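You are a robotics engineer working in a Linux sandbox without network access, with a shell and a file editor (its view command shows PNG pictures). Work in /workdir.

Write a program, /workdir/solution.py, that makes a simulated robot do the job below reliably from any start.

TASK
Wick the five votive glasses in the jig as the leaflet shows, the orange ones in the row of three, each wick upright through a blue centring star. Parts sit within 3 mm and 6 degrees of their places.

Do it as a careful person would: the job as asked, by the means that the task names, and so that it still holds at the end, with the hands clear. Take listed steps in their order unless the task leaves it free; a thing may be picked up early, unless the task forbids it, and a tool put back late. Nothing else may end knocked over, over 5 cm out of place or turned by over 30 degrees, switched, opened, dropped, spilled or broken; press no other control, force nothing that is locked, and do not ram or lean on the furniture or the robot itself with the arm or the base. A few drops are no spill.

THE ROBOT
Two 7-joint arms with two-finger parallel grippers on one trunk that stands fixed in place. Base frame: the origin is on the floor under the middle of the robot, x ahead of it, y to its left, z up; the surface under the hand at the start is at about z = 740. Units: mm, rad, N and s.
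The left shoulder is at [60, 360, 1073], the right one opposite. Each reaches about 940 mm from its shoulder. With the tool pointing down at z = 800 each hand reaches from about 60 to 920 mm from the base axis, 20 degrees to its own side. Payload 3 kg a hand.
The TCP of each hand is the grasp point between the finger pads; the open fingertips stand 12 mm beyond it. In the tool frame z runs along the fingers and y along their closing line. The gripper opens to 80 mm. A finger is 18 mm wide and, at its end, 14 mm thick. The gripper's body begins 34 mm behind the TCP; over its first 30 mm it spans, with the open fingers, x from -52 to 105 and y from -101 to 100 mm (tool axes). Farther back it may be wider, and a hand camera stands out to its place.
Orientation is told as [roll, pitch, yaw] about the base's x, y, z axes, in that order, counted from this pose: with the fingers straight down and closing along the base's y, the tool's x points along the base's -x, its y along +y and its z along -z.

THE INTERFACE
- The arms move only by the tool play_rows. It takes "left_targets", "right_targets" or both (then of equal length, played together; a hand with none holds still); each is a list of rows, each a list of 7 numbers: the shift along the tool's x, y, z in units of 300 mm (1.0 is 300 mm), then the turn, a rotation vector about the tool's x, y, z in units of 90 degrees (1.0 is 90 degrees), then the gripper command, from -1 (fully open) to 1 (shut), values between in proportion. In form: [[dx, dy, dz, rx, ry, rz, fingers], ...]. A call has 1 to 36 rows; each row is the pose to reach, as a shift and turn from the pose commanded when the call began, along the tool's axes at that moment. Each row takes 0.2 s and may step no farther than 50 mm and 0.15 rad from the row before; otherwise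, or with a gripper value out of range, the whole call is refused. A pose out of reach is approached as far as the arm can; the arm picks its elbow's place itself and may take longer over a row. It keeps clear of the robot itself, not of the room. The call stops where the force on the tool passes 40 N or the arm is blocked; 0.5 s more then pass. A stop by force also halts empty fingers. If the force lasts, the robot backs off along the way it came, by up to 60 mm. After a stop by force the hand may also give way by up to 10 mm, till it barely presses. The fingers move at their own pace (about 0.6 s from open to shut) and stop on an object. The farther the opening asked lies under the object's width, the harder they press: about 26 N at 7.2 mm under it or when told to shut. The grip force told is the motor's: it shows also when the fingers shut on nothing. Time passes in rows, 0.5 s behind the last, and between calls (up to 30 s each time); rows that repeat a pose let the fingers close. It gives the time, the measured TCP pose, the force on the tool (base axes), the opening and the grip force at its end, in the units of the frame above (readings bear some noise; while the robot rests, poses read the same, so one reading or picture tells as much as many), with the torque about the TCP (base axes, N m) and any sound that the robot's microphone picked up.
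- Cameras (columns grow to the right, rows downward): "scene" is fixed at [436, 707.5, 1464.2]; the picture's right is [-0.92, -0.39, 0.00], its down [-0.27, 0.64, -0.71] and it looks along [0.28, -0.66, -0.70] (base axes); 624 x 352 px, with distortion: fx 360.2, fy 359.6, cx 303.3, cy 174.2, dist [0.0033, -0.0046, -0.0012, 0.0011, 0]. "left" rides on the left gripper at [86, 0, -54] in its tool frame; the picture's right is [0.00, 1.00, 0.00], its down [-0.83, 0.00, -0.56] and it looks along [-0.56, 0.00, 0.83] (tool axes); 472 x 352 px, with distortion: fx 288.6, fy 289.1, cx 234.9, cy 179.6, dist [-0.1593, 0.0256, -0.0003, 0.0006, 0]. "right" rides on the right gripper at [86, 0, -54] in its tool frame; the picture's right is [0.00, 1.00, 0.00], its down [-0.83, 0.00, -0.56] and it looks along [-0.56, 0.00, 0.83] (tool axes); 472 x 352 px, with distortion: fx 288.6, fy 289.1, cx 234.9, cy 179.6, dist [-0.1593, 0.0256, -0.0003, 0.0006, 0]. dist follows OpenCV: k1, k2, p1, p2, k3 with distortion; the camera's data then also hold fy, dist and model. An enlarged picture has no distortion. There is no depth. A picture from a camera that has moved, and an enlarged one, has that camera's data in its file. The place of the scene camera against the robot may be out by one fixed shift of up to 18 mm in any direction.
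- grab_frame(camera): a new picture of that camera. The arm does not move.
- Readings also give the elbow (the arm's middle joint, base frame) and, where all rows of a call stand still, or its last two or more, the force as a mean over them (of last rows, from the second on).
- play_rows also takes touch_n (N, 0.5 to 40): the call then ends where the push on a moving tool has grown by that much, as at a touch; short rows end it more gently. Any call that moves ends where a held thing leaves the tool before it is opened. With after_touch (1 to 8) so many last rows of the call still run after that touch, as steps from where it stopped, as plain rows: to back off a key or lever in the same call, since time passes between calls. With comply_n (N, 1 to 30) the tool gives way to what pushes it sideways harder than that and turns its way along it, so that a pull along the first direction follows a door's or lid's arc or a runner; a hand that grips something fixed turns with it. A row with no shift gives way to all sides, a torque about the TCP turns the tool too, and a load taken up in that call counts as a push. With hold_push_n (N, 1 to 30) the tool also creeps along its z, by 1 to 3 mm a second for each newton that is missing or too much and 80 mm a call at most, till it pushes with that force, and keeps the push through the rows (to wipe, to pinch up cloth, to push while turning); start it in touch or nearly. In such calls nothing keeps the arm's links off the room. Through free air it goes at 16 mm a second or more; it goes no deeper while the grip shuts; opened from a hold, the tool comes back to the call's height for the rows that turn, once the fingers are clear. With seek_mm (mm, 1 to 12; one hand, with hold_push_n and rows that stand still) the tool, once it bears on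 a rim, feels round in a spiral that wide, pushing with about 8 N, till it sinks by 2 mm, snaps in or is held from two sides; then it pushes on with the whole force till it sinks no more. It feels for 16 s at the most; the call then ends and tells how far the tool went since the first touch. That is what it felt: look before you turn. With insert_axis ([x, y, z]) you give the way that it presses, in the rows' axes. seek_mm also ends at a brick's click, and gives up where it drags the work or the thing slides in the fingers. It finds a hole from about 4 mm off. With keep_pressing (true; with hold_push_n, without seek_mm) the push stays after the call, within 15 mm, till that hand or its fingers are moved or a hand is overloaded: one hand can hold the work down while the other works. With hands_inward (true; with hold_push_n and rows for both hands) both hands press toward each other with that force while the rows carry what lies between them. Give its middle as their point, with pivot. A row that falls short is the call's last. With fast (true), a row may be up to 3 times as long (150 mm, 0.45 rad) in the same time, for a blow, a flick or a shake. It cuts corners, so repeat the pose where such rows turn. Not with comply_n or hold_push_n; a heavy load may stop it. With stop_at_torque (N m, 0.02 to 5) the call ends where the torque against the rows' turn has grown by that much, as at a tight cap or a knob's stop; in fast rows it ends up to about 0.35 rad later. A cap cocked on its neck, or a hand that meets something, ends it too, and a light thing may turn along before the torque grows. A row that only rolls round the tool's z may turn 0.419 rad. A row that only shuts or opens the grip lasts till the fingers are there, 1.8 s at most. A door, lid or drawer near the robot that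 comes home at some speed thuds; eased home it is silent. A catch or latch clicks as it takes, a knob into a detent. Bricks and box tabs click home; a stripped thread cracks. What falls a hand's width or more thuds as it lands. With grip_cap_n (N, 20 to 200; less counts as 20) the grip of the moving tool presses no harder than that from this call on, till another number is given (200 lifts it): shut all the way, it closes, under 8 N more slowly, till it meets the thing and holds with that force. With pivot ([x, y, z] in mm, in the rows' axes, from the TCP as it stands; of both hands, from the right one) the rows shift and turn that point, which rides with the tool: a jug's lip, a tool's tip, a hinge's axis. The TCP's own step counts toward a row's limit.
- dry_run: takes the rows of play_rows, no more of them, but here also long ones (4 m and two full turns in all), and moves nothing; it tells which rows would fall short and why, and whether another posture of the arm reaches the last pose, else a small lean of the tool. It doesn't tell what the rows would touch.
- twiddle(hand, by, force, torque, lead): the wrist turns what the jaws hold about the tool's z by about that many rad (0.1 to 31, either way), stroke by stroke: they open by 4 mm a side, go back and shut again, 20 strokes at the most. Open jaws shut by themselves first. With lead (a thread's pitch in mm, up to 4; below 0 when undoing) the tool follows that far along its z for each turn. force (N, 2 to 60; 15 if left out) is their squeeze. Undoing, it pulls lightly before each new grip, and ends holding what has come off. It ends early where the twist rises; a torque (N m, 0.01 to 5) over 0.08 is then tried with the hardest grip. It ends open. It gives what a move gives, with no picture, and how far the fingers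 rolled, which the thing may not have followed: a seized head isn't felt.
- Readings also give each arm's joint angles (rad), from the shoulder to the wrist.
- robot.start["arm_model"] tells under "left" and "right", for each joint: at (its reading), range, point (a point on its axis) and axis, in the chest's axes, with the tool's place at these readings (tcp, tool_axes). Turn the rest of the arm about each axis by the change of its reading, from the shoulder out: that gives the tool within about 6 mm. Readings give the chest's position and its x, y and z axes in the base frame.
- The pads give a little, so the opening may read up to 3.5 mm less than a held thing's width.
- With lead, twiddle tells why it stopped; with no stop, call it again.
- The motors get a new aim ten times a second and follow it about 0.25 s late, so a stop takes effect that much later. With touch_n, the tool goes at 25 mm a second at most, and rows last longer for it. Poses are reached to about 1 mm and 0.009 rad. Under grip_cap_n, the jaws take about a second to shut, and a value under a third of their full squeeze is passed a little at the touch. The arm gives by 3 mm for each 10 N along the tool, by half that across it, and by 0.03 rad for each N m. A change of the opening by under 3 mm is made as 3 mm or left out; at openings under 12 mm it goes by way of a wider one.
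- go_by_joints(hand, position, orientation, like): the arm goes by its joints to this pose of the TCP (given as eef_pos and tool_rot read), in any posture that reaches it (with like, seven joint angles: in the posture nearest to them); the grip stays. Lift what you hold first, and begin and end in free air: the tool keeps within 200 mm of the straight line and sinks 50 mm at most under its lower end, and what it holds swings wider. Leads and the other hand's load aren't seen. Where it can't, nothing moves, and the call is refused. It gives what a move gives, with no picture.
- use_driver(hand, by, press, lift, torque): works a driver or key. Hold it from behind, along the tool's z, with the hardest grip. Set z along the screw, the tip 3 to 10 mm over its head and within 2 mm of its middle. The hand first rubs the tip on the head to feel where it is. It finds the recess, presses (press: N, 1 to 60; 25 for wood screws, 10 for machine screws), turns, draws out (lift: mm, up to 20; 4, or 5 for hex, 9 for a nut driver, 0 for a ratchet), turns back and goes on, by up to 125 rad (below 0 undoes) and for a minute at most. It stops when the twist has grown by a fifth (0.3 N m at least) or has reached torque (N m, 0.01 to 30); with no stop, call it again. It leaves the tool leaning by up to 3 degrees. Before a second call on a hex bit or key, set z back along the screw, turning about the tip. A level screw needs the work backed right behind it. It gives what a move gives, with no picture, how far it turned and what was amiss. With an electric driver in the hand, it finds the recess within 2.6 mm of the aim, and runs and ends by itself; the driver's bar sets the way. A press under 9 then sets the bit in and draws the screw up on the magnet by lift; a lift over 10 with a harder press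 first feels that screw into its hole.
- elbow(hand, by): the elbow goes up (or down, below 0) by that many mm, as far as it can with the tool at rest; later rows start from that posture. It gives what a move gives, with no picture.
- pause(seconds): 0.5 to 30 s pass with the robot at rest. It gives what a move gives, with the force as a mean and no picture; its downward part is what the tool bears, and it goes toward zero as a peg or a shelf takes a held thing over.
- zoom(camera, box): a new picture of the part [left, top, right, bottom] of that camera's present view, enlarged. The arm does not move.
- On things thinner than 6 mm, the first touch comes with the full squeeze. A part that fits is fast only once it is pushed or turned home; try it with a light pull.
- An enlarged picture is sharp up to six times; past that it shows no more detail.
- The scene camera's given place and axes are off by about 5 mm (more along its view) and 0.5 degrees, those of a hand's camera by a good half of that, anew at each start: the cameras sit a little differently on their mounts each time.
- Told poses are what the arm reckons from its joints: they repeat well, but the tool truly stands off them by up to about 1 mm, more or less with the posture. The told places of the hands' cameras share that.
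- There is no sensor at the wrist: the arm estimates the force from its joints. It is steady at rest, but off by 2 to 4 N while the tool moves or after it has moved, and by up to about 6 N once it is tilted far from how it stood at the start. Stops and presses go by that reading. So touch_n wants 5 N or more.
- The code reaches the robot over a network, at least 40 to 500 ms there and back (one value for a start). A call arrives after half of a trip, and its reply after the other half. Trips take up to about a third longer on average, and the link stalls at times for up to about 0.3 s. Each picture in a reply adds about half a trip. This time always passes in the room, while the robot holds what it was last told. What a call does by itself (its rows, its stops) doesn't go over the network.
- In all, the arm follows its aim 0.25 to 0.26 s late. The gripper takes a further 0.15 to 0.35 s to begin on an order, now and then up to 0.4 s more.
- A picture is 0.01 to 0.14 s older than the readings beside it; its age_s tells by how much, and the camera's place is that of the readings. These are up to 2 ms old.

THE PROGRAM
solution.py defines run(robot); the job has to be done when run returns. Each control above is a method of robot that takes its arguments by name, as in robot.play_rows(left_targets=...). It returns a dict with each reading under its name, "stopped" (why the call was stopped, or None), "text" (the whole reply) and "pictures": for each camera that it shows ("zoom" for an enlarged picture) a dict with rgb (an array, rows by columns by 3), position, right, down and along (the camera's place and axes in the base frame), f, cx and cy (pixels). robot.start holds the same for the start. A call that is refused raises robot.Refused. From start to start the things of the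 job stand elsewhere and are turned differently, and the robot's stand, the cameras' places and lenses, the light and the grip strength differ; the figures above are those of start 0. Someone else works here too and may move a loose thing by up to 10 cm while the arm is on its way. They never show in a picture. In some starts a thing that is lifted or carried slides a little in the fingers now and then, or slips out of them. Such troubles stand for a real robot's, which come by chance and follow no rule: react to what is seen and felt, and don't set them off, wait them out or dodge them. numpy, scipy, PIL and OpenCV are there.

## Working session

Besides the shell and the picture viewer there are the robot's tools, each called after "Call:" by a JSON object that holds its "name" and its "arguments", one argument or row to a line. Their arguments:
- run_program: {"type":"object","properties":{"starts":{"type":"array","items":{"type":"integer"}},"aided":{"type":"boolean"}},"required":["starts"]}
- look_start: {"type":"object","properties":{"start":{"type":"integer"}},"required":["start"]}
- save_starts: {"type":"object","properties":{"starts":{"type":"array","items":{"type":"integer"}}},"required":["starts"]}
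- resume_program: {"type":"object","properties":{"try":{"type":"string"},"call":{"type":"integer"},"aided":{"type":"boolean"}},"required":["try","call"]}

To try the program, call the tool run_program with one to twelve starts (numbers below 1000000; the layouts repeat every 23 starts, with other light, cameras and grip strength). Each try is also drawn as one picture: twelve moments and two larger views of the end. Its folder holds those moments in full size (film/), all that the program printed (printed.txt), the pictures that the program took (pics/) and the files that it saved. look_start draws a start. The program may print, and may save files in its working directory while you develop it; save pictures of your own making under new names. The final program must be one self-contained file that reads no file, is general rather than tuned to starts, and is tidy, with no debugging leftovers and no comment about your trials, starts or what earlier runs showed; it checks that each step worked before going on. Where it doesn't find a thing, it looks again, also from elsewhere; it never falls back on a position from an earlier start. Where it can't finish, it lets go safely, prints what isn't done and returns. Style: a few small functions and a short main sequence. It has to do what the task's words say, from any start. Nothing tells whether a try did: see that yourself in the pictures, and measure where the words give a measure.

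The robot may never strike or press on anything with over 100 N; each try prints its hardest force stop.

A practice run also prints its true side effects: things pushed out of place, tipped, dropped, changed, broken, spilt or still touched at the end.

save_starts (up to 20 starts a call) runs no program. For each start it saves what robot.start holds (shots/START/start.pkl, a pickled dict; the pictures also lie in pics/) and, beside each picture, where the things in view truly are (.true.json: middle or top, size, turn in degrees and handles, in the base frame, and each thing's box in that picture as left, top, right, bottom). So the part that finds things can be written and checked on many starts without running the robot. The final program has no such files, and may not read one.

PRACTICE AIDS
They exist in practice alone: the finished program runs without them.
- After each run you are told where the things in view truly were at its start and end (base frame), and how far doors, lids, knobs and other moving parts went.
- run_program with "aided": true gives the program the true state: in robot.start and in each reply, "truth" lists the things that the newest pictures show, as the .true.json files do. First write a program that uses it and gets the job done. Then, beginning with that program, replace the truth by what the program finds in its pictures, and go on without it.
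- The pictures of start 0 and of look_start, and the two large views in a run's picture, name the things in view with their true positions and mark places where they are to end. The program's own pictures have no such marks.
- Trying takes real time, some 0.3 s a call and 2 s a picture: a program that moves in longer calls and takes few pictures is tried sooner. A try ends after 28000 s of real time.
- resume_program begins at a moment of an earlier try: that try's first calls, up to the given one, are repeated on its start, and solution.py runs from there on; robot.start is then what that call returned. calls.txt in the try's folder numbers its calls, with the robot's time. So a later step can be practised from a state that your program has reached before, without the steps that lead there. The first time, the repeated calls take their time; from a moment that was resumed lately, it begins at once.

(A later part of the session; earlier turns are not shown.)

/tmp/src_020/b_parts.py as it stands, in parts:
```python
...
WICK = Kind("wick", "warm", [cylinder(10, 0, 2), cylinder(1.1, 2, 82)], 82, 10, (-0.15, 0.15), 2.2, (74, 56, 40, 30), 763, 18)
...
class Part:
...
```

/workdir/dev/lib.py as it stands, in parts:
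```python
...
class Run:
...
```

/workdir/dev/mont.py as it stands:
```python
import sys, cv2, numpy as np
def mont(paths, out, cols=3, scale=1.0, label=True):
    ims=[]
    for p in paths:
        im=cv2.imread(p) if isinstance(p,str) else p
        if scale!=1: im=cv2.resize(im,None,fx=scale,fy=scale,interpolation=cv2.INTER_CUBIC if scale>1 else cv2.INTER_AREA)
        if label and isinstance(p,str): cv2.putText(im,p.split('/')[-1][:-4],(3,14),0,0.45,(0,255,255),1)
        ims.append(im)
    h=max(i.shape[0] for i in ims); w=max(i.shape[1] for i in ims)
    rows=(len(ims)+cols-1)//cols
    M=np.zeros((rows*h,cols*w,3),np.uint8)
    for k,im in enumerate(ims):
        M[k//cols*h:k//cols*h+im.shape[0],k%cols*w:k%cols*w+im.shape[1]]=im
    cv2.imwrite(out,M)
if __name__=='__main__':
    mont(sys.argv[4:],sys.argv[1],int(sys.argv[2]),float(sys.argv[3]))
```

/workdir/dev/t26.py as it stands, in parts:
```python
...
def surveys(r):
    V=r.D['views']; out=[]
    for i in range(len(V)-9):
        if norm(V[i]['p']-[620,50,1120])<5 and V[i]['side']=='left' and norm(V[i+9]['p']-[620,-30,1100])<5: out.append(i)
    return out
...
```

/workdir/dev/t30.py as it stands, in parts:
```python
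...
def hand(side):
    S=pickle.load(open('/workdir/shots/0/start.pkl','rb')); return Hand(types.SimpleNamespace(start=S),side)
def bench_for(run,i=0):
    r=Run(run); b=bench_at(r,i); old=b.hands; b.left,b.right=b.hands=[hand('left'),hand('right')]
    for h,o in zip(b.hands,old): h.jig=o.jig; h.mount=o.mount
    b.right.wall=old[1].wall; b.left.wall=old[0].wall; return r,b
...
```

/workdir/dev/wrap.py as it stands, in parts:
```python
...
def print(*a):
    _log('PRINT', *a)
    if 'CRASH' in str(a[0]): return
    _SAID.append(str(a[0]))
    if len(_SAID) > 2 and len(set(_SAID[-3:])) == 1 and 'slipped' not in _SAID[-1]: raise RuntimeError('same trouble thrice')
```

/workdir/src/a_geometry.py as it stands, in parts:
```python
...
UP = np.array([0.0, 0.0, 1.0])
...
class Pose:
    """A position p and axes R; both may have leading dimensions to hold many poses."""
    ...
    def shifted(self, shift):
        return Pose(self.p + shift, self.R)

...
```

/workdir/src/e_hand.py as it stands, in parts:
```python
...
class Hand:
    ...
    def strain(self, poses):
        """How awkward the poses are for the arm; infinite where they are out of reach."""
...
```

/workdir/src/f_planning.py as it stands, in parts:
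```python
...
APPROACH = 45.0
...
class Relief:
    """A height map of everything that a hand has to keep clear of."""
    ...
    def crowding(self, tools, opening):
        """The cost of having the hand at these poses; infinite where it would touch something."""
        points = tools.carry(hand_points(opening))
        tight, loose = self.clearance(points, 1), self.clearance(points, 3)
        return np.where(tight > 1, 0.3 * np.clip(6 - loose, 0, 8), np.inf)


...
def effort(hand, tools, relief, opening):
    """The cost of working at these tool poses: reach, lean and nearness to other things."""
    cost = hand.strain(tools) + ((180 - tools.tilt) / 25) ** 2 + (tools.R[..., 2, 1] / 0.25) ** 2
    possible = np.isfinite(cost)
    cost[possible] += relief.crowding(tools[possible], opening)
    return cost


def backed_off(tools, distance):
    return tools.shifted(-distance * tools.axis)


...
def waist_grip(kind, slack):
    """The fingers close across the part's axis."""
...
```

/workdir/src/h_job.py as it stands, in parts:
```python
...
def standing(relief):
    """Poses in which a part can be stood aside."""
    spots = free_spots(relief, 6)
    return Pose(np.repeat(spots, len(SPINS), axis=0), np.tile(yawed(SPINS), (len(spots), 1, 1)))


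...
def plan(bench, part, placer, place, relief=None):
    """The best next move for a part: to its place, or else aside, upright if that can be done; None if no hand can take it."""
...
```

```bash
cd /workdir && for s in 73 77 78 79; do echo == $s; dev/sd 026_start$s 170 45; done
```

```text
== 73
[51] L n=15 o[750 225 765]/90 s[808 -135 754]/20
[215] DROP green glass [512 381 853]
[242] L n=12 g[448 385 764]/92 s[808 -135 754]/18
[265] DROP green glass [593 204 898]
[300] L n=12 g[448 385 765]/92 s[808 -135 755]/18
[412] DROP green glass [588 69 852]
[452] L n=11 s[808 -136 754]/19
[484] DROP wick [668 197 920]
[524] L n=10 w[694 139 776]/96 s[808 -135 754]/18
[548] DROP wick [697 64 937]
[598] L n=10 w[694 139 776]/96 s[808 -135 754]/18
[633] no hand can take the wick
[681] L n=9 w[694 139 776]/96 s[809 -135 753]/18
[688] no hand can take the wick
[726] L n=9 w[694 139 776]/96 s[808 -135 755]/18
[733] no hand can take the wick
[733] CRASH Traceback (most recent call last):
 if len(_SAID) > 2 and len(set(_SAID[-3:])) == 1 and 'slipped' not in _SAID[-1]: raise RuntimeError('same trouble thrice')
RuntimeError: same trouble thrice
[733] CRASH ^^^^^^^^^^^^^^^^^^^^^^^^^^^^^^^^^^^^^^^^^
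RuntimeError: same trouble thrice
[733] END cpu 208 min elbow -357.9
== 77
[53] L n=15 g[447 348 765]/92
[222] DROP green glass [462 42 852]
[262] L n=12
[416] DROP wick [670 -41 936]
[453] L n=8 w[687 -88 780]/93
[474] DROP wick [669 -42 920]
[526] L n=8 w[669 -131 757]/91 w[686 -85 780]/93
[547] DROP wick [664 -30 921]
[592] L n=8 w[669 -131 757]/90 w[684 -77 780]/93
[616] the fingers missed the wick
[673] L n=7 w[671 -130 757]/90 w[684 -78 781]/94
[750] DROP star [613 -6 889]
[777] L n=6 w[671 -130 757]/90 s[624 -70 782]/178
[796] the fingers missed the wick
[833] L n=6 w[678 -129 757]/90 s[625 -70 782]/179
[852] the fingers missed the wick
[890] L n=6 w[689 -128 757]/90 s[625 -70 782]/178
[909] the fingers missed the wick
[909] CRASH Traceback (most recent call last):
 if len(_SAID) > 2 and len(set(_SAID[-3:])) == 1 and 'slipped' not in _SAID[-1]: raise RuntimeError('same trouble thrice')
RuntimeError: same trouble thrice
[909] CRASH ^^^^^^^^^^^^^^^^^^^^^^^^^^^^^^^^^^^^^^^^^
RuntimeError: same trouble thrice
[909] END cpu 258 min elbow -372.1
== 78
[73] L n=15 s[808 -305 754]/20
[268] DROP wick [757 -319 938]
[301] L n=10 w[715 -342 765]/88 s[808 -305 753]/22
[322] DROP wick [664 110 921]
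[372] L n=10 w[714 -342 765]/88 s[809 -306 752]/20 s[690 -329 761]/173
[500] DROP star [632 -216 861]
[525] L n=6 w[717 -347 760]/94 s[808 -305 755]/21
[545] the fingers missed the wick
[571] L n=6 w[717 -347 760]/94 s[808 -305 754]/21
[591] the fingers missed the wick
[624] L n=6 w[719 -348 760]/94 s[809 -306 754]/20
[646] the fingers missed the wick
[646] CRASH Traceback (most recent call last):
 if len(_SAID) > 2 and len(set(_SAID[-3:])) == 1 and 'slipped' not in _SAID[-1]: raise RuntimeError('same trouble thrice')
RuntimeError: same trouble thrice
[646] CRASH ^^^^^^^^^^^^^^^^^^^^^^^^^^^^^^^^^^^^^^^^^
RuntimeError: same trouble thrice
[646] END cpu 158 min elbow -400.8
== 79
[66] L n=15 o[742 540 780]/19
[249] DROP wick [809 -266 939]
[283] L n=10
[303] DROP wick [612 154 937]
[355] L n=10
[463] DROP wick [679 -9 922]
[511] L n=7
[533] DROP wick [591 103 921]
[581] L n=7 w[871 175 750]/90
[596] no hand can take the wick
[638] L n=6
[659] DROP wick [674 58 921]
[698] L n=6 w[871 172 751]/89
[789] DROP star [733 -52 890]
[824] L n=3 s[724 -55 761]/16
[846] DROP star [750 67 890]
[874] L n=3 s[724 -55 762]/16 s[767 24 770]/53
[943] no hand can take the star
[970] L n=1 s[768 24 770]/52
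[975] no hand can take the star
[1000] L n=1 s[768 25 770]/52
[1006] no hand can take the star
[1006] CRASH Traceback (most recent call last):
 if len(_SAID) > 2 and len(set(_SAID[-3:])) == 1 and 'slipped' not in _SAID[-1]: raise RuntimeError('same trouble thrice')
RuntimeError: same trouble thrice
[1006] CRASH ^^^^^^^^^^^^^^^^^^^^^^^^^^^^^^^^^^^^^^^^^
RuntimeError: same trouble thrice
[1006] END cpu 298 min elbow -376.1
```

```bash
cd /workdir && for s in 74 75 76; do echo == $s; dev/sd 026_start$s 170 45; done; dev/rg 026_start77 592 617 230; dev/rg 026_start77 777 797 230
```

```text
== 74
[54] L n=15 o[811 280 776]/25
[71] the orange glass has been moved
[95] L n=15 o[810 281 776]/26
[275] DROP wick [807 -266 936]
[301] L n=10
[328] DROP wick [586 90 938]
[383] L n=10 w[568 21 755]/66
[499] DROP wick [729 -18 920]
[534] L n=8 w[900 274 776]/50
[555] DROP wick [714 20 921]
[611] L n=8 w[865 230 771]/33
[637] DROP wick [662 128 948]
[695] L n=7 w[574 27 762]/117
[781] DROP wick [598 53 920]
[821] L n=6
[845] DROP wick [638 69 921]
[883] L n=6
[979] DROP star [658 -135 890]
[1005] L n=3
[1130] All five glasses are wicked.
[1130] END cpu 292 min elbow -359.0
== 75
[49] L n=15 g[677 591 766]/92 g[505 327 765]/90 s[560 -42 754]/20
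[215] DROP green glass [461 -18 852]
[243] L n=12 s[560 -42 754]/19
[267] DROP green glass [659 88 852]
[324] L n=12 g[661 93 795]/35 s[560 -42 753]/18
[440] DROP wick [722 97 937]
[468] L n=9 s[560 -42 755]/20
[519] DROP wick [786 186 920]
[556] L n=8 s[560 -43 754]/20
[645] DROP star [614 -75 890]
[671] L n=5 s[560 -42 754]/20
[693] DROP star [601 117 888]
[722] L n=5 s[560 -42 754]/19
[812] DROP star [547 13 814]
[841] L n=3 s[560 -42 755]/21
[862] DROP star [578 22 889]
[888] L n=4 w[899 256 776]/51 s[560 -42 755]/18
[1019] All five glasses are wicked.
[1019] END cpu 233 min elbow -392.1
== 76
[68] L n=15 g[497 346 764]/92 g[750 552 777]/26 s[558 -78 754]/18
[138] the orange glass has been moved
[172] L n=15 g[750 552 777]/25 s[558 -78 754]/18
[301] DROP green glass [462 -18 852]
[330] L n=12 g[750 552 778]/26 s[558 -78 754]/18
[354] DROP green glass [638 162 852]
[409] L n=12 g[750 552 778]/25 s[558 -78 754]/18
[540] DROP wick [730 76 937]
[596] L n=9 s[558 -78 754]/19
[649] DROP wick [714 22 937]
[684] L n=8 s[558 -77 755]/19
[776] DROP star [672 68 894]
[804] L n=5 s[558 -78 755]/18 s[671 29 783]/176
[830] DROP star [588 22 861]
[858] L n=5 s[558 -77 754]/18 s[543 2 751]/177 s[671 30 782]/178
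[945] DROP star [716 102 890]
[983] L n=4 s[558 -78 754]/19 s[543 2 751]/176 s[672 29 782]/179 s[726 64 784]/128
[1007] DROP star [564 -64 898]
[1047] L n=4 s[543 2 751]/177 s[498 -39 751]/179 s[672 29 782]/178 s[726 64 784]/128
[1068] HAND_OVER right
[1498] All five glasses are wicked.
[1498] END cpu 296 min elbow -364.9
[592 1089s] SEARCH wick [686 -86 780]
[592 1089s] LOOSE w[669 -131 757]/90 w[664 -30 806]/0 w[684 -77 780]/93 s[478 -90 749]/1 s[669 -300 764]/2 s[668 -225 765]/1 s[585 -189 765]/1 s[700 -125 765]/1
[592 1089s] ADVANCE slot 2 count 2
[593 1096s]  play r 4 [633.5, -38.8, 949.5] [0 6 15] w 80.0 q [0.8 0.5 -0.3 1.7 0.2 1.1 0.1] 
[595 1099s]  play r 8 [654.6, -48.5, 950.2] [-0 4 60] w 80.0 q [0.6 0.5 -0.2 1.6 0.1 1 -0.6] 
[596 1101s]  play r 8 [673.1, -57.4, 949.4] [0 5 105] w 80.0 q [0.6 0.5 -0.1 1.6 -0 1 -1.3] 
[597 1101s] ADVANCE slot 3 count 2
[598 1104s]  play r 6 [605.7, 86.9, 949.2] [0 6 119] w 80.0 q [0.7 0.6 0 1.5 -0.1 1.1 -1.3] 
[600 1106s]  play r 7 [573.3, 76.5, 944.6] [-4 -1 79] w 80.0 q [0.8 0.5 -0.1 1.7 0 0.9 -0.7] 
[601 1108s]  play r 6 [547.4, 69.2, 940.7] [0 -6 45] w 80.0 q [0.9 0.4 -0.2 1.9 0.1 0.8 -0.1] 
[603 1111s]  play r 9 [644.1, -147.3, 901.4] [0 6 30] w 80.0 q [0.6 0.5 -0.3 1.8 0.2 0.9 -0.3] 
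[604 1113s]  go_b r 0 [644.3, -147.6, 901.3] [0 6 30] w 80.0 q [0.4 0.5 -0.1 1.8 0 0.9 -0.2] 
[606 1115s]  play r 8 [665.5, -150.9, 901.8] [-0 4 75] w 80.0 q [0.3 0.5 0 1.8 -0.1 0.9 -0.9] 
[607 1118s]  play r 8 [686.6, -157.2, 901.3] [0 6 120] w 80.0 q [0.2 0.5 0.1 1.8 -0.2 0.8 -1.6] 
[609 1121s]  play r 11 [727.9, -128.2, 892.8] [0 -6 180] w 80.0 q [0 0.8 0.4 1.4 -0.3 1.1 -2.7] 
[610 1122s]  go_b r 0 [728.0, -128.2, 892.8] [0 -6 180] w 80.0 q [0.2 0.7 0.1 1.4 -0.1 1.1 -2.8] 
[611 1122s] PICK right wick 2/12 [666.2 -89.4 757.5] ax[8.7 -99.6 -0.1] yaw95.0 tool [672.8 -165.2 769.2] ax[-1.5 17.4 -98.5] yaw-85.0 theta 80
[612 1125s]  play r 8 [698.8, -152.4, 850.0] [-2 -6 134] w 12.3 q [0.3 0.7 0 1.7 0.1 0.8 -2.1] 
[613 1127s]  play r 7 [673.0, -172.7, 814.1] [0 -10 95] w 12.3 q [0.3 0.6 -0 1.9 0.3 0.6 -1.6] 
[615 1130s]  play r 4 [673.3, -165.5, 769.0] [-0 -10 95] w 12.3 q [0.3 0.7 -0 1.8 0.3 0.6 -1.7] {'touch_n': 9.0} 
[616 1132s]  play r 3 [673.2, -165.8, 769.2] [-0 -10 95] w 0.0 q [0.3 0.7 -0 1.8 0.3 0.6 -1.7] 
[616 1132s] !! TROUBLE in pick the fingers missed the wick
[616 1132s] !! TROUBLE in advance the fingers missed the wick
[616 1132s] PRINT the fingers missed the wick
[617 1133s]  play r 3 [673.2, -165.8, 769.2] [-0 -10 95] w 12.0 q [0.3 0.7 -0 1.8 0.3 0.6 -1.7] 
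[777 1411s] LOOSE w[671 -130 757]/90 s[478 -90 749]/1 s[668 -225 765]/1 s[585 -189 763]/3 s[669 -300 764]/1 s[624 -70 782]/178
[777 1411s] ADVANCE slot 4 count 2
[778 1436s]  play r 7 [558.5, 7.9, 949.9] [0 6 15] w 80.0 q [0.6 0.4 0.1 1.8 0 1 0.4] 
[780 1438s]  play r 8 [578.0, -0.8, 949.8] [-0 4 60] w 80.0 q [0.5 0.4 0.2 1.8 -0.1 1 -0.4] 
[781 1440s]  play r 8 [597.7, -11.1, 949.6] [0 6 105] w 80.0 q [0.4 0.4 0.3 1.8 -0.2 1 -1.1] 
[783 1444s]  play r 7 [672.7, -161.4, 900.9] [0 6 90] w 80.0 q [0.2 0.5 0.1 1.8 -0.2 0.9 -1.1] 
[785 1446s]  play r 7 [644.1, -153.1, 897.4] [-4 0 52] w 80.0 q [0.3 0.4 0.1 2 -0.1 0.7 -0.5] 
[786 1448s]  play r 7 [614.0, -147.6, 892.0] [0 -6 15] w 80.0 q [0.4 0.3 -0 2.1 -0 0.6 0.1] 
[788 1450s]  play r 7 [635.4, -123.6, 897.7] [3 1 -26] w 80.0 q [0.5 0.4 -0.1 2 0.1 0.7 0.7] 
[789 1452s]  play r 6 [654.1, -104.8, 900.4] [-0 6 -60] w 80.0 q [0.5 0.5 -0.2 1.8 0.2 0.9 1.3] 
[790 1452s] PICK right wick 2/22 [666.6 -88.7 756.9] ax[10.5 -99.4 -0 ] yaw96.0 tool [672.7 -146.4 768.7] ax[-1.8 17.3 -98.5] yaw-84.0 theta 80
[791 1456s]  play r 13 [664.6, -130.0, 854.9] [8 -1 22] w 22.0 q [0.2 0.6 0.1 1.8 0.1 0.7 -0.1] 
[792 1459s]  play r 12 [673.8, -153.9, 813.2] [0 -10 96] w 22.0 q [-0.1 0.7 0.4 1.8 -0.1 0.6 -1.4] 
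[793 1461s]  go_b r 0 [674.0, -154.0, 813.0] [0 -10 96] w 22.0 q [0.1 0.7 0.2 1.8 0.1 0.6 -1.5] 
[795 1463s]  play r 4 [672.8, -146.3, 768.9] [0 -10 96] w 22.0 q [0.1 0.8 0.2 1.8 0.1 0.6 -1.5] {'touch_n': 9.0} 
[796 1465s]  play r 3 [672.8, -146.4, 769.8] [0 -10 96] w 0.0 q [0.1 0.8 0.2 1.8 0.1 0.6 -1.5] 
[796 1465s] !! TROUBLE in pick the fingers missed the wick
[796 1465s] !! TROUBLE in advance the fingers missed the wick
[796 1465s] PRINT the fingers missed the wick
[797 1466s]  play r 3 [672.8, -146.5, 769.5] [0 -10 96] w 12.0 q [0.1 0.8 0.2 1.8 0.1 0.6 -1.5] 
```

```bash
cd /workdir && cat dev/lib.py; cat dev/t30.py; cat dev/t26.py
```

```text
import pickle, sys, glob, time, types
sys.path.insert(0,'/workdir/dev')
exec(compile(''.join(open(f).read() for f in sorted(glob.glob('/workdir/src/*.py'))),'all','exec'))
from mont import mont
np.set_printoptions(precision=2, suppress=True, linewidth=190)
LENS=Pose(np.array([86.0, 0, -54]), Rotation.from_matrix([[0, -0.8267, -0.5627], [1, 0, 0], [0, -0.5627, 0.8267]]).as_matrix())
STARTS=(0,1,3,4,6,7,9,12,15,18)
def old(s,mounts=True):
    import shape0
    D=pickle.load(open(f'/workdir/data/{s}.pkl','rb')); M=pickle.load(open('/workdir/data/mounts2.pk','rb'))
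    H={}
    for side in ('left','right'):
        g=shape0.gains([v for v in D['views'] if v['side']==side and v['tag']=='survey'])
        H[side]=types.SimpleNamespace(side=side,width=80,grey=-np.log(g).astype(np.float32),mount=LENS.nudged(M[s,side][0]) if mounts else LENS,jig=Pose(M[s,side][1].p,M[s,side][1].R))
    V=[]
    for v in D['views']:
        h=H[v['side']]; h.pose=Pose(v['p'],v['R']); w=View(h,v['pic']); w.tag=v['tag']; w.point=v['point']; w.rgb=v['pic']['rgb']; V.append(w)
    return H,V,D['truth']
def draw(view,kind,pose,im=None):
    im=cv2.cvtColor(view.rgb,cv2.COLOR_RGB2BGR) if im is None else im
    for P,n,g in features(view,kind,pose):
        for u in view.project(pose.carry(P)): cv2.circle(im,tuple(int(round(x*16)) for x in u),8,(0,255,255),-1,shift=4)
    return im
KINDS={k.name:k for k in (JIG,TRAY,ORANGE,GREEN,WICK,STAR)}
class Run:
    def __init__(s,name):
        s.D=D=pickle.load(open(f'/workdir/runs/{name}/data.pkl','rb')); s.H={}
        for side,h in D['hands'].items():
            s.H[side]=types.SimpleNamespace(side=side,grey=h['grey'],mount=Pose(h['mp'],h['mR']),told_mount=Pose(h['tp'],h['tR']),jig=h['jig'] and Pose(*h['jig']))
        s.ev=D['ev']
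    def view(s,i):
        v=s.D['views'][i]; h=s.H[v['side']]; h.pose=Pose(v['p'],v['R']); h.width=v['width']
        rgb=cv2.imdecode(v['png'],1); w=View(h,dict(rgb=rgb,f=v['f'],cx=v['cx'],cy=v['cy'])); w.rgb=rgb; w.truth=v['truth']; w.id=i; return w
    def event(s,n):
        e=s.ev[n]; return [s.view(i) for i in e['views']],KINDS[e['kind']],Pose(e['p0'],e['R0']),Pose(e['p'],e['R']),e['q']
def layer_im(v,name,lo,hi):
    return cv2.cvtColor((np.clip((np.nan_to_num(v.layers[name])-lo)/(hi-lo),0,1)*255).astype(np.uint8),cv2.COLOR_GRAY2BGR)
def sheet(ims,cols,path='/tmp/a.png',scale=1):
    ims=[cv2.resize(i,None,fx=scale,fy=scale,interpolation=cv2.INTER_AREA) if scale!=1 else i for i in ims]
    h=max(i.shape[0] for i in ims); w=max(i.shape[1] for i in ims); rows=-(-len(ims)//cols)
    o=np.zeros((rows*h,cols*w,3),np.uint8)
    for k,i in enumerate(ims): o[k//cols*h:k//cols*h+i.shape[0],k%cols*w:k%cols*w+i.shape[1]]=i
    cv2.imwrite(path,o)
def near(truth,name,p):
    c=[t for t in truth or [] if name in t['name']]
    return min(c,key=lambda t:norm(np.array(t['centre'])-p)) if c else None
from t26 import *
import lib
def hand(side):
    S=pickle.load(open('/workdir/shots/0/start.pkl','rb')); return Hand(types.SimpleNamespace(start=S),side)
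def bench_for(run,i=0):
    r=Run(run); b=bench_at(r,i); old=b.hands; b.left,b.right=b.hands=[hand('left'),hand('right')]
    for h,o in zip(b.hands,old): h.jig=o.jig; h.mount=o.mount
    b.right.wall=old[1].wall; b.left.wall=old[0].wall; return r,b
if __name__=='__main__':
    r,b=bench_for('018_start12',58)
    rng=np.random.default_rng(0)
    for k in range(24):
        mid=np.array([rng.uniform(430,780),rng.uniform(-320,400),0]); h=rng.uniform(0,2*np.pi); mid[2]=Relief(b.ground).height(mid)+5.5
        ax=np.array([np.cos(h),np.sin(h),-0.11]); part=Part(WICK,Pose(mid-41*unit(ax),turn(swing(UP,unit(ax)))).levelled()); b.loose=[part]
        t0=time.time(); m=plan(b,part,b.right,None)
        print(mid.round(),round(np.degrees(h)),m and (m.hand.side,m.grip.opening,m.grasp.p.round(),round(180-m.grasp.tilt),round(180-(part.pose@m.grasp).tilt)),f'{time.time()-t0:.1f}s')
from lib import *
import lib, collections
def surveys(r):
    V=r.D['views']; out=[]
    for i in range(len(V)-9):
        if norm(V[i]['p']-[620,50,1120])<5 and V[i]['side']=='left' and norm(V[i+9]['p']-[620,-30,1100])<5: out.append(i)
    return out
def boards(r,i):
    e=[e for e in r.ev if e['kind']=='board' and e['views'][0]==i]; return sorted([Pose(x['p'],x['R']) for x in e],key=lambda b:b.p[1])
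def bench_at(r,i):
    b=Bench.__new__(Bench); b.left,b.right=b.hands=r.H['left'],r.H['right']; b.loose=[]; b.stacks=[[None]*3 for _ in POCKETS]; b.map_ground(boards(r,i)); return b
def truths(V,name):
    T=[]
    for v in V:
        for t in v.truth or []:
            if name in t['name'] and all(norm(np.array(t['centre'])-u['centre'])>3 for u in T): T.append(t)
    return T
if __name__=='__main__':
  for run in sys.argv[1:]:
    r=Run(run)
    for i in surveys(r)[-1:]:
        V=[r.view(j) for j in range(i,i+10)]; b=bench_at(r,i); T=truths(V,'votive wick')
        pts=block(np.arange(340, b.far_edge + 10, 3), np.arange(b.right.wall + 100, 720, 3),[0]); pts[:,2]=Relief(b.ground).height(pts)
        for name,P,axes in (('up',pts+41*UP,[UP]),('ly',pts+6*UP,circle(1,0,24)[:12])):
            t0=time.time(); c=find_stems(V,P,axes); t1=time.time(); out=[]
            for p in c[:10]:
                pose,q=recognise(showing(V,p.p),WICK,[p,p.nudged([0,0,82,np.pi,0,0])] if name=='ly' else [p]); mid=pose.p+41*pose.axis
                t=near(T,'wick',mid); d=norm(t['centre']-mid)
                out.append(f"{'T' if d<8 else 'o' if d<25 else 'f'}{q:.2f}"+(f"/{pose.tilt-t['tilt']:.0f}" if d<25 else ''))
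            print(run[4:],i,name,len(c),f'{t1-t0:.0f}s',' '.join(out),'| truth',[(t['centre'][2],t['tilt']) for t in T] if name=='up' else '')
```

```bash
cd /workdir && cat dev/t38.py; dev/rg 026_start73 726 733 200 "play\|go_b"; dev/rg 026_start78 525 546 200 "play.*w 80\|go_b\|fit#"; dev/rg 026_start79 1000 1006 200 "play\|go_b"
```

```text
from t32 import *
r=Run('024_start63'); i=surveys(r)[0]; r,b=bench_for('024_start63',i)
e=[e for e in r.ev if e['kind']=='star' and e['fn']=='recognise' and norm(e['p']-[596,-38,763])<8 and Pose(e['p'],e['R']).tilt>150 and e['q']>.45][-1]
part=Part(STAR,Pose(e['p'],e['R'])); print(e['q'],part.pose.p,part.pose.axis, boards(r,i)[0].p)
rel=b.relief(); g=arm_grip(); T=part.pose@g.poses
pts=T.carry(hand_points(g.opening)); n=len(HAND_BODY)
print('tips',part.pose.carry(np.array([[0,21,8.5]])@np.swapaxes(yawed(THIRDS),1,2))[:,0])
print('phi',g.poses.tilt[:,0].round())
print('body',rel.clearance(pts[...,:n,:],1).T.round()); print('fing',rel.clearance(pts[...,n:,:],1).T.round()); print(b.right.strain(T).T.round(1))
V=[r.view(j) for j in e['views']]; ims=[]
for v in V[:3]:
    u=v.project(part.pose.p[None])[0].astype(int); ims.append(cv2.resize(draw(v,STAR,part.pose)[max(u[1]-60,0):u[1]+60,max(u[0]-80,0):u[0]+80],(400,300)))
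sheet(ims,3)
[726 1540s] SEARCH wick [693 141 776]
[726 1540s] recognise#337 wick v [205, 206, 207] [664.8 210.4 763.4] ax[0.2 -0.1 100 ] yaw-14.6 d [-2.2 -1.6 -6.3] q0.85 err [-0.1 0.4 1.4] tilt 0.1/0
[726 1540s] recognise#338 wick v [205, 206, 207] [658.7 192.1 761.9] ax[-3.4 -6.6 99.7] yaw-116.9 d [0.7 4.1 -7.8] q0.23 
[726 1540s] recognise#339 wick v [205, 206, 207] [682.4 175.5 766.8] ax[-19.9 -7.9 97.7] yaw-158.3 d [6.4 11.5 -2.9] q0.37 
[726 1540s] recognise#340 wick v [205, 206, 207] [673.2 189.8 781.7] ax[37.8 -92.1 -9.7] yaw112.3 d [-22.4 62.4 6 ] q0.59 err [-5.2 14.1 2.7] tilt 95.6/96
[726 1540s] recognise#341 wick v [205, 206, 207] [678.6 176.5 780.3] ax[38 -91.9 -10.1] yaw112.5 d [-35.9 72 4.6] q0.75 err [0.2 0.8 1.2] tilt 95.8/96
[726 1540s] recognise#342 wick v [205, 206, 207] [719.1 77.7 768.4] ax[-37.5 91.9 12 ] yaw112.2 d [-10.4 3.3 -7.3] q0.38 
[726 1540s] recognise#343 star v [195, 196, 197, 200, 201, 202, 203, 204] [668.1 -90.3 753.5] ax[0.7 4.3 99.9] yaw114.1 d [1.1 0.7 -3.5] q0.51 err [0.3 0 0.1] tilt 2.5/0 spin 0.1
[726 1540s] recognise#344 star v [195, 196, 197, 200, 201, 204] [578.1 -134.4 752.9] ax[-0.7 -3.1 100 ] yaw30.6 d [-1.9 1.6 -4.1] q0.46 err [-0.6 0.3 -0.6] tilt 1.8/0 spin 0.6
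[726 1540s] recognise#345 star v [195, 200, 201, 204] [565.6 -256.9 754.9] ax[-0.6 -1.7 100 ] yaw43.3 d [0.6 2.1 -2.1] q0.50 err [0.8 -0.8 1.5] tilt 1.0/0 spin -0.7
[726 1540s] recognise#346 star v [195, 196, 200, 201, 202, 203, 204] [706.3 -228.1 754.7] ax[-1 2.6 100 ] yaw-3.3 d [0.3 0.9 -2.3] q0.46 err [0.3 -0.3 0.2] tilt 1.6/0 spin -0.3
[726 1540s] recognise#347 star v [197, 200, 201, 202, 203, 204] [804.7 -134.2 744.6] ax[29.6 -10.9 94.9] yaw68.8 d [-3.3 1.8 -5.4] q0.58 err [-0.5 0.4 -1.3] tilt 18.4/18 spin -1.2
[726 1540s] LOOSE w[758 -267 793]/0 w[758 -129 791]/0 w[758 -175 791]/0 w[694 139 776]/96 s[808 -135 755]/18 s[668 -90 764]/3 s[566 -257 765]/1 s[578 -135 763]/2 s[706 -228 765]/2
[726 1540s] ADVANCE slot 1 count 2
[733 1562s] fit#348 jig v [208, 209] [629 115.1 740 ] ax[0 0 100] yaw-90.0 d [0.9 -0.1 0 ] q0.60 
[733 1562s] fit#349 orange glass v [208, 209] [664.2 114.8 756.6] ax[0 0 100] yaw-90.0 d [-0.8 -0.3 0.1] q0.67 
[733 1562s] fit#350 wick v [208, 209] [664.1 116.1 763 ] ax[0 0 100] yaw-90.0 d [-0.1 1.4 0 ] q0.18 
[733 1562s] recognise#351 wick v [208, 209] [685 123.3 764 ] ax[-61.8 -26.8 73.9] yaw-156.5 d [9.7 8.5 1 ] q0.63 err [-34.4 -25.8 19.3] tilt 42.3/96
[733 1562s] !! TROUBLE in advance no hand can take the wick
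[733 1562s] PRINT no hand can take the wick
[733 1562s] CRASH Traceback (most recent call last):
[733 1562s] PRINT CRASH ^^^^^^^^^^^^^^^^^^^^^^^^^^^^^^^^^^^^^^^^^
[733 1562s] END cpu 208 min elbow -357.9
[525 875s] recognise#210 orange glass v [137, 138, 139, 140, 141, 142, 143, 146] [661.9 82.1 806 ] ax[18.8 92.4 -33.3] yaw-101.5 d [-2.1 -30.9 26.3] q0.17 
[525 875s] recognise#211 orange glass v [137, 138, 139, 142, 143, 144, 145, 146] [685.7 -81.7 761 ] ax[-38.7 8.5 91.8] yaw167.6 d [15.7 3.3 -11.7] q0.22 
[525 875s] recognise#212 orange glass v [137, 138, 139, 142, 143, 145, 146] [660.8 10.6 816.5] ax[38 42.3 -82.3] yaw-131.9 d [-9.2 -9.4 36.8] q0.22 
[525 875s] recognise#213 orange glass v [137, 138, 139, 140, 141, 142, 143, 145, 146] [678.6 30.1 781.7] ax[0.5 100 -1.3] yaw-90.3 d [8.6 -37.9 23 ] q0.16 
[525 875s] recognise#214 orange glass v [137, 138, 139, 142, 143, 145, 146] [664.7 -79.7 812.5] ax[1.1 99.2 12.9] yaw89.4 d [9.7 -36.7 32.8] q0.14 
[525 875s] recognise#215 green glass v [137, 138, 139, 142, 143, 146] [593.5 -6.7 770.5] ax[-9.3 -51.4 85.3] yaw-100.2 d [4.5 24.3 -9.2] q0.21 
[525 875s] recognise#216 green glass v [137, 138, 139, 141, 142, 143, 146] [590.3 55.1 799.2] ax[-9.5 65.9 74.6] yaw98.2 d [1.3 -12.9 19.5] q0.22 
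[525 875s] recognise#217 wick v [137, 138, 139, 141, 142, 143, 146] [587.6 64.4 780.2] ax[2.2 3.5 99.9] yaw58.5 d [-1.4 -0.6 10.5] q0.33 
[525 875s] recognise#218 wick v [137, 138, 139, 140, 141, 142, 143, 146] [663.6 112.1 774.1] ax[1.1 -0.1 100 ] yaw-7.0 d [-0.4 -0.9 4.4] q0.36 
[525 875s] recognise#219 wick v [137, 138, 139, 142, 143, 145, 146] [664.7 16.6 767 ] ax[-0.2 3.7 99.9] yaw93.9 d [0.7 -3.4 -2.7] q0.36 
[525 875s] recognise#220 wick v [137, 138, 139, 142, 143, 144, 145, 146] [665.2 -76.5 783.4] ax[-0.2 0.2 100 ] yaw144.1 d [-1.8 2.5 13.7] q0.42 err [1.1 2.6 21.4] tilt 0.1/0
[525 875s] recognise#221 wick v [137, 142, 143, 144, 145, 146] [754.9 -328.4 747.5] ax[-12.6 -1.2 99.2] yaw-174.7 d [6.9 -6.4 -6.5] q0.14 
[525 875s] recognise#222 wick v [137, 138, 139, 142, 143, 146] [588.4 -30.8 764.9] ax[1.6 3.8 99.9] yaw67.1 d [-0.6 -2.8 -4.8] q0.18 
[525 875s] recognise#223 wick v [137, 142, 143, 144, 145, 146] [750.5 -323.7 763.4] ax[-82 -56.7 -7.3] yaw34.7 d [68 42.8 3.4] q0.69 err [-1.1 2 2.4] tilt 94.2/94
[525 875s] recognise#224 wick v [137, 142, 143, 144, 146] [671.9 -376.4 760.4] ax[82.3 56.5 6.5] yaw34.5 d [13.4 5.1 0.4] q0.59 err [-12.3 -4.2 5.1] tilt 86.3/94
[525 875s] recognise#225 wick v [137, 142, 143, 144, 145, 146] [766.8 -312 765.3] ax[-81.6 -57.3 -7.8] yaw35.1 d [60.3 39.5 5.3] q0.54 err [15.3 13.5 4.1] tilt 94.5/94
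[525 875s] recognise#226 star v [137, 138, 142, 143, 146] [469.3 -178.8 740.4] ax[0.9 6.2 99.8] yaw141.2 d [-2.7 -0.8 -2.6] q0.49 err [0.5 0.8 0.5] tilt 3.6/0 spin 1.2
[525 875s] recognise#227 star v [137, 142, 143, 146] [568.5 -296.1 755.7] ax[-1.6 5.4 99.8] yaw81.0 d [0.5 -1.1 -1.3] q0.44 err [-0 1.3 2.1] tilt 3.2/0 spin 0.0
[525 875s] recognise#228 star v [137, 142, 143, 144, 145, 146] [642.1 -234.9 755.2] ax[-0.2 2.7 100 ] yaw-36.4 d [-0.9 0.1 -1.8] q0.50 err [-0.3 1 1.6] tilt 1.6/0 spin -0.4
[525 875s] recognise#229 star v [137, 142, 143, 144, 145, 146] [692.6 -243 754.8] ax[2.6 3.1 99.9] yaw60.7 d [-1.4 1 -2.2] q0.46 err [-0.5 1 1.1] tilt 2.3/0 spin 0.7
[525 875s] recognise#230 star v [137, 142, 143, 144, 145] [804.1 -304.5 744.7] ax[34.6 -7.4 93.5] yaw79.6 d [-0.9 -0.5 -5.3] q0.54 err [-0.6 0.7 -1.5] tilt 20.7/18 spin -1.4
[525 875s] LOOSE w[717 -347 760]/94 s[808 -305 755]/21 s[642 -235 766]/2 s[469 -178 751]/4 s[693 -243 765]/2 s[568 -296 766]/3
[525 875s] ADVANCE slot 4 count 2
[526 898s]  play r 7 [560.8, -32.5, 938.2] [0 6 0] w 79.6 q [0.5 0.3 0.1 1.9 0 0.9 0.5] 
[528 900s]  play r 8 [574.8, -45.1, 938.2] [-0 4 45] w 79.6 q [0.4 0.4 0.2 1.9 -0.1 0.9 -0.2] 
[529 903s]  play r 8 [589.3, -57.3, 937.2] [0 6 90] w 79.6 q [0.4 0.4 0.2 1.9 -0.2 0.9 -0.9] 
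[530 903s] recognise#234 wick v [147, 148] [571.9 -41.7 776.7] ax[-10.7 8.6 99 ] yaw141.1 d [-26.6 -11.1 13.7] q0.26 
[531 906s]  play r 11 [704.2, -370.7, 894.2] [-0 6 60] w 79.6 q [0 0.5 -0 1.8 -0.1 0.9 -1 ] 
[533 908s]  play r 7 [685.9, -353.1, 889.9] [-4 -0 22] w 79.6 q [0.1 0.5 -0.1 2 -0 0.7 -0.3] 
[534 910s]  play r 7 [666.2, -335.6, 885.9] [0 -6 -15] w 79.6 q [0.2 0.4 -0.2 2.1 0.1 0.6 0.2] 
[536 913s]  play r 9 [690.7, -342.8, 887.9] [-5 -2 41] w 79.6 q [0.1 0.4 -0 2 -0.1 0.6 -0.6] 
[537 915s]  play r 9 [718.7, -352.0, 892.0] [-5 3 101] w 79.6 q [-0.1 0.5 0.1 1.9 -0.2 0.7 -1.6] 
[538 917s]  play r 8 [739.9, -359.0, 893.2] [-0 5 150] w 79.6 q [-0.2 0.6 0.3 1.8 -0.3 0.8 -2.4] 
[539 917s] recognise#235 wick v [149, 150, 151] [750.5 -323.9 762.1] ax[-82.1 -56.8 -6.6] yaw34.7 d [-0 -0.2 -1.3] q0.97 err [-1.1 1.8 1.4] tilt 93.8/94
[539 917s] PICK right wick 2/22 [750.5 -323.9 762.1] ax[-82.1 -56.8 -6.6] yaw34.7 tool [702.2 -357.4 770.1] ax[19.6 13.6 -97.1] yaw-145.3 theta 80
[540 920s]  play r 10 [715.7, -360.8, 851.5] [-8 -3 89] w 22.1 q [-0.2 0.6 0.2 1.9 -0.1 0.5 -1.5] 
[541 923s]  play r 9 [693.0, -364.3, 816.1] [0 -14 35] w 22.1 q [-0.1 0.6 0.1 2 0.3 0.4 -0.9] 
[542 924s]  play r 3 [693.7, -362.6, 813.9] [-1 -14 35] w 22.1 q [-0.1 0.6 0.1 2 0.3 0.3 -0.9] 
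[544 926s]  play r 4 [702.1, -357.0, 770.6] [0 -14 35] w 22.1 q [-0.1 0.7 0.1 2 0.3 0.3 -0.9] {'touch_n': 9.0} 
[545 928s]  play r 3 [701.8, -357.5, 770.9] [0 -14 35] w 0.0 q [-0.1 0.7 0.1 2 0.3 0.3 -0.9] 
[545 928s] !! TROUBLE in pick the fingers missed the wick
[545 928s] !! TROUBLE in advance the fingers missed the wick
[545 928s] PRINT the fingers missed the wick
[546 929s]  play r 3 [702.0, -357.5, 769.8] [0 -14 35] w 12.1 q [-0.1 0.7 0.1 2 0.3 0.3 -0.9] 
[1000 1783s] fit#527 jig v [300, 301, 302, 303, 304] [651.7 115.2 740 ] ax[0 0 100] yaw-29.1 d [0 0 0] q0.59 
[1000 1783s] fit#528 jig v [295, 296, 297, 298, 299] [651 113.8 740 ] ax[0 0 100] yaw-29.2 d [0 0 0] q0.72 
[1000 1783s] fit#529 board v [295, 296, 297, 298, 299, 300, 301, 302, 303, 304] [708 -174.6 740 ] ax[0 0 100] yaw0.1 d [-1 -2.6 0 ] q0.79 
[1000 1783s] fit#530 board v [295, 296, 297, 298, 299, 300, 301, 302, 303, 304] [676.5 402.5 740 ] ax[0 0 100] yaw179.2 d [0.5 1.5 0 ] q0.76 
[1000 1783s] recognise#531 orange glass v [295, 296, 297, 298, 299, 300, 301, 303, 304] [738.3 113.7 766 ] ax[46.6 -61.1 64 ] yaw-52.7 d [-3.7 15.7 7.3] q0.17 
[1000 1783s] recognise#532 orange glass v [295, 296, 297, 298, 299, 300, 301, 304] [662.1 130.3 762.3] ax[13.2 26.8 95.4] yaw63.8 d [-4.9 2.3 3.6] q0.15 
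[1000 1783s] recognise#533 orange glass v [295, 296, 297, 298, 299, 300, 304] [588.8 160.8 767.1] ax[-3 57 82.1] yaw93.0 d [8.8 -15.2 8.4] q0.15 
[1000 1783s] recognise#534 green glass v [295, 296, 297, 298, 299, 300, 301, 303, 304] [669.1 28.7 813.7] ax[22.6 83.9 -49.5] yaw-105.1 d [-3.9 -33.3 55 ] q0.21 
[1000 1783s] recognise#535 green glass v [295, 296, 297, 298, 299, 300, 301, 304] [588.4 78.1 792.7] ax[15.9 98.5 6.8] yaw80.8 d [-0.6 -31.9 34 ] q0.21 
[1000 1783s] recognise#536 wick v [295, 296, 297, 299, 300, 301, 303, 304] [673.5 55.2 764.4] ax[0.5 -0.4 100 ] yaw-38.8 d [0.5 -0.8 -5.3] q0.56 err [-0.3 -1 2.4] tilt 0.4/0
[1000 1783s] recognise#537 wick v [295, 296, 297, 298, 301, 303] [865.1 214.1 749.2] ax[50.5 0.5 86.3] yaw0.5 d [9.1 -3.9 9.2] q0.53 err [134.8 113.3 -18.4] tilt 30.3/0
[1000 1783s] recognise#538 wick v [296, 297, 298, 299] [854.4 318 758.5] ax[75.9 2 65.1] yaw1.5 d [-1.6 7 18.5] q0.40 
[1000 1783s] recognise#539 wick v [295, 296, 297, 298, 299, 304] [586 188.5 767 ] ax[0.9 3.3 99.9] yaw74.5 d [-0 -2.5 -2.7] q0.34 
[1000 1783s] recognise#540 wick v [295, 296, 297, 298, 301, 302, 303, 304] [855.7 63.4 748.3] ax[18.7 -5.4 98.1] yaw-16.0 d [-0.3 4.4 8.3] q0.18 
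[1000 1783s] recognise#541 wick v [295, 296, 297, 298, 299, 300, 301, 304] [588.7 99.7 773.1] ax[2.4 3.1 99.9] yaw52.8 d [-0.3 -1.3 3.4] q0.38 
[1000 1783s] recognise#542 wick v [295, 296, 297, 298, 299, 300, 301, 304] [676.1 127.8 777 ] ax[-12 9.5 98.8] yaw141.6 d [3.1 -3.2 7.3] q0.20 
[1000 1783s] recognise#543 wick v [295, 296, 297, 298, 299, 300, 301, 303, 304] [752.5 100.2 781.8] ax[-10.7 -2.2 99.4] yaw-168.4 d [-4.5 -0.8 12.1] q0.26 
[1000 1783s] recognise#544 wick v [295, 300, 301, 302, 303, 304] [764.2 -297.8 760.1] ax[-93.8 1.7 -34.5] yaw-1.0 d [66.2 0.2 14.1] q0.21 
[1000 1783s] recognise#545 wick v [296, 297, 298, 299] [834.5 691.9 704.8] ax[-87.7 -10.9 46.8] yaw-172.9 d [22.9 25.5 -41.2] q0.19 
[1000 1783s] recognise#546 wick v [295, 296, 297, 300, 301, 304] [580.1 63.1 778.4] ax[24.9 96 -13.1] yaw-104.5 d [1.7 7.7 2.7] q0.19 
[1000 1783s] recognise#547 star v [295, 296, 297, 300, 304] [590.8 102.3 811.5] ax[-3.3 6.3 99.7] yaw89.9 d [1.8 -1.7 -3.2] q0.40 
[1000 1783s] recognise#548 star v [295, 296, 297, 298, 299, 304] [586.9 191 809.9] ax[-1 1.9 100 ] yaw92.1 d [0.9 -0 -4.8] q0.54 err [0.6 -0.4 0.5] tilt 1.2/0 spin 0.1
[1000 1783s] recognise#549 star v [295, 296, 297, 298, 299, 300, 304] [669 144.8 810.9] ax[0.8 2.2 100 ] yaw-29.4 d [2 -1.2 -3.8] q0.50 err [-0.3 -0.3 1.2] tilt 1.3/0 spin -0.4
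[1000 1783s] recognise#550 star v [295, 296, 297, 298, 299, 300, 301, 303, 304] [751.2 100.1 811.3] ax[0.5 5.8 99.8] yaw90.3 d [0.2 -0.9 -3.4] q0.54 err [-0 -0.6 1.5] tilt 3.4/0 spin -0.7
[1000 1783s] recognise#551 star v [295, 297, 299, 301, 303, 304] [760.7 28.4 763.3] ax[69.4 -36.8 62 ] yaw109.1 d [-8.3 5.4 -0.7] q0.50 err [-0.3 0.5 0.9] tilt 51.7/51 spin -23.9
[1000 1783s] LOOSE s[768 25 770]/52
[1000 1783s] ADVANCE slot 4 count 3
[1006 1811s] fit#552 jig v [305, 306] [652.2 114.7 740 ] ax[0 0 100] yaw-29.1 d [0.6 -0.5 0 ] q0.46 
[1006 1811s] fit#553 green glass v [305, 306] [673.6 56.1 758.2] ax[0 0 100] yaw-29.1 d [-0.3 -0.9 1.7] q0.92 
[1006 1811s] fit#554 wick v [305, 306] [674.1 55.9 763 ] ax[0 0 100] yaw-29.1 d [0.6 -0.2 0 ] q0.83 
[1006 1811s] fit#555 star v [305, 306] [670.2 51.6 816.5] ax[13.6 22.4 96.5] yaw-30.1 d [-3.4 -4.5 6.5] q0.33 
[1006 1811s] recognise#556 star v [305, 306] [663.7 54.3 821.4] ax[43.7 2.6 89.9] yaw-27.0 d [-9.9 -1.8 3.4] q0.34 
[1006 1811s] !! TROUBLE in advance no hand can take the star
[1006 1811s] PRINT no hand can take the star
[1006 1811s] CRASH Traceback (most recent call last):
[1006 1811s] PRINT CRASH ^^^^^^^^^^^^^^^^^^^^^^^^^^^^^^^^^^^^^^^^^
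[1006 1811s] END cpu 298 min elbow -376.1
```

```bash
cd /workdir/dev && cat > t39.py <<'EOF'
from t30 import *
r=Run('026_start73'); i=surveys(r)[-1]; r,b=bench_for('026_start73',i)
e=r.ev[341]; part=Part(WICK,Pose(e['p'],e['R'])); print(part.pose.p,part.pose.axis,b.far_edge)
rel=Relief(b.ground)
for h in b.hands:
    g=waist_grip(WICK,20); T=part.pose@g.poses
    s=h.strain(T); c=rel.crowding(T,g.opening)
    ok=np.isfinite(s+c); print(h.side,np.isfinite(s).sum(),np.isfinite(c).sum(),ok.sum())
    for i,j in zip(*np.nonzero(ok)):
        e2=effort(h,standing(rel)@g.poses[i,j],rel,14)
        if g.costs[i,0]<3: print(round(180-g.poses[i,j].tilt),g.poses[i,j].p.round(),round(180-T[i,j].tilt),s[i,j].round(1),c[i,j].round(1),h.strain(T[i,j].shifted(100*UP)).round(1),effort(h,backed_off(T[i,j],APPROACH)[None],rel,22).round(1),e2.min().round(1))
m=plan(b,part,b.right,None,rel); print(m and m.hand.side)
EOF
python3 t39.py 2>&1 | head -40
```

```text
[678.64 176.45 780.3 ] [ 0.38 -0.92 -0.1 ] 798.218419643598
left 1363 67 25
right 655 67 0
None
```

```bash
cd /workdir/dev && sed -i 's/if g.costs\[i,0\]<3: print/print/' t39.py && python3 t39.py 2>&1 | head -40
```

```text
[678.64 176.45 780.3 ] [ 0.38 -0.92 -0.1 ] 798.218419643598
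left 1363 67 25
60 [-10.   0.  46.] 36 1.2 1.4 1.0 [inf] inf
60 [-10.   0.  36.] 36 0.9 1.1 0.7 [3.7] inf
70 [-11.   0.  60.] 26 0.5 1.5 0.4 [2.] inf
70 [-11.   0.  44.] 26 0.3 1.0 0.2 [1.6] inf
70 [-11.   0.  34.] 26 0.1 0.7 0.1 [1.4] inf
80 [-11.   3.  76.] 22 1.5 1.7 1.4 [inf] inf
80 [-12.   0.  58.] 16 0.0 1.1 0.0 [0.5] inf
80 [-11.   3.  58.] 22 1.0 1.9 0.9 [3.4] inf
80 [-9.  0. 42.] 16 0.0 1.4 0.0 [0.4] inf
80 [-12.   0.  42.] 16 0.0 0.6 0.0 [0.4] inf
80 [-11.   3.  42.] 22 0.6 1.9 0.5 [2.9] inf
80 [-9.  0. 32.] 16 0.0 1.1 0.0 [0.4] inf
80 [-12.   0.  32.] 16 0.0 0.3 0.0 [0.4] inf
90 [-9.  2. 74.] 16 0.5 2.4 0.4 [2.2] inf
90 [-12.   0.  74.] 6 0.0 1.1 0.0 [0.1] inf
90 [-12.   3.  74.] 16 0.5 1.7 0.4 [2.2] inf
90 [-9.  0. 56.] 6 0.0 1.5 0.0 [0.1] inf
90 [-12.   0.  56.] 6 0.0 0.6 0.0 [0.1] inf
90 [-12.   3.  56.] 16 0.2 1.7 0.2 [1.9] inf
90 [-9.  0. 40.] 6 0.0 1.0 0.0 [0.1] inf
90 [-12.   0.  40.] 6 0.0 0.1 0.0 [0.1] inf
90 [-12.   3.  40.] 16 0.1 1.8 0.0 [1.6] inf
90 [-9.  0. 30.] 6 0.0 0.7 0.0 [0.1] inf
90 [-12.   0.  30.] 6 0.0 0.0 0.0 [0.1] inf
90 [-12.   3.  30.] 16 0.0 1.7 0.0 [1.6] inf
right 655 67 0
None
```

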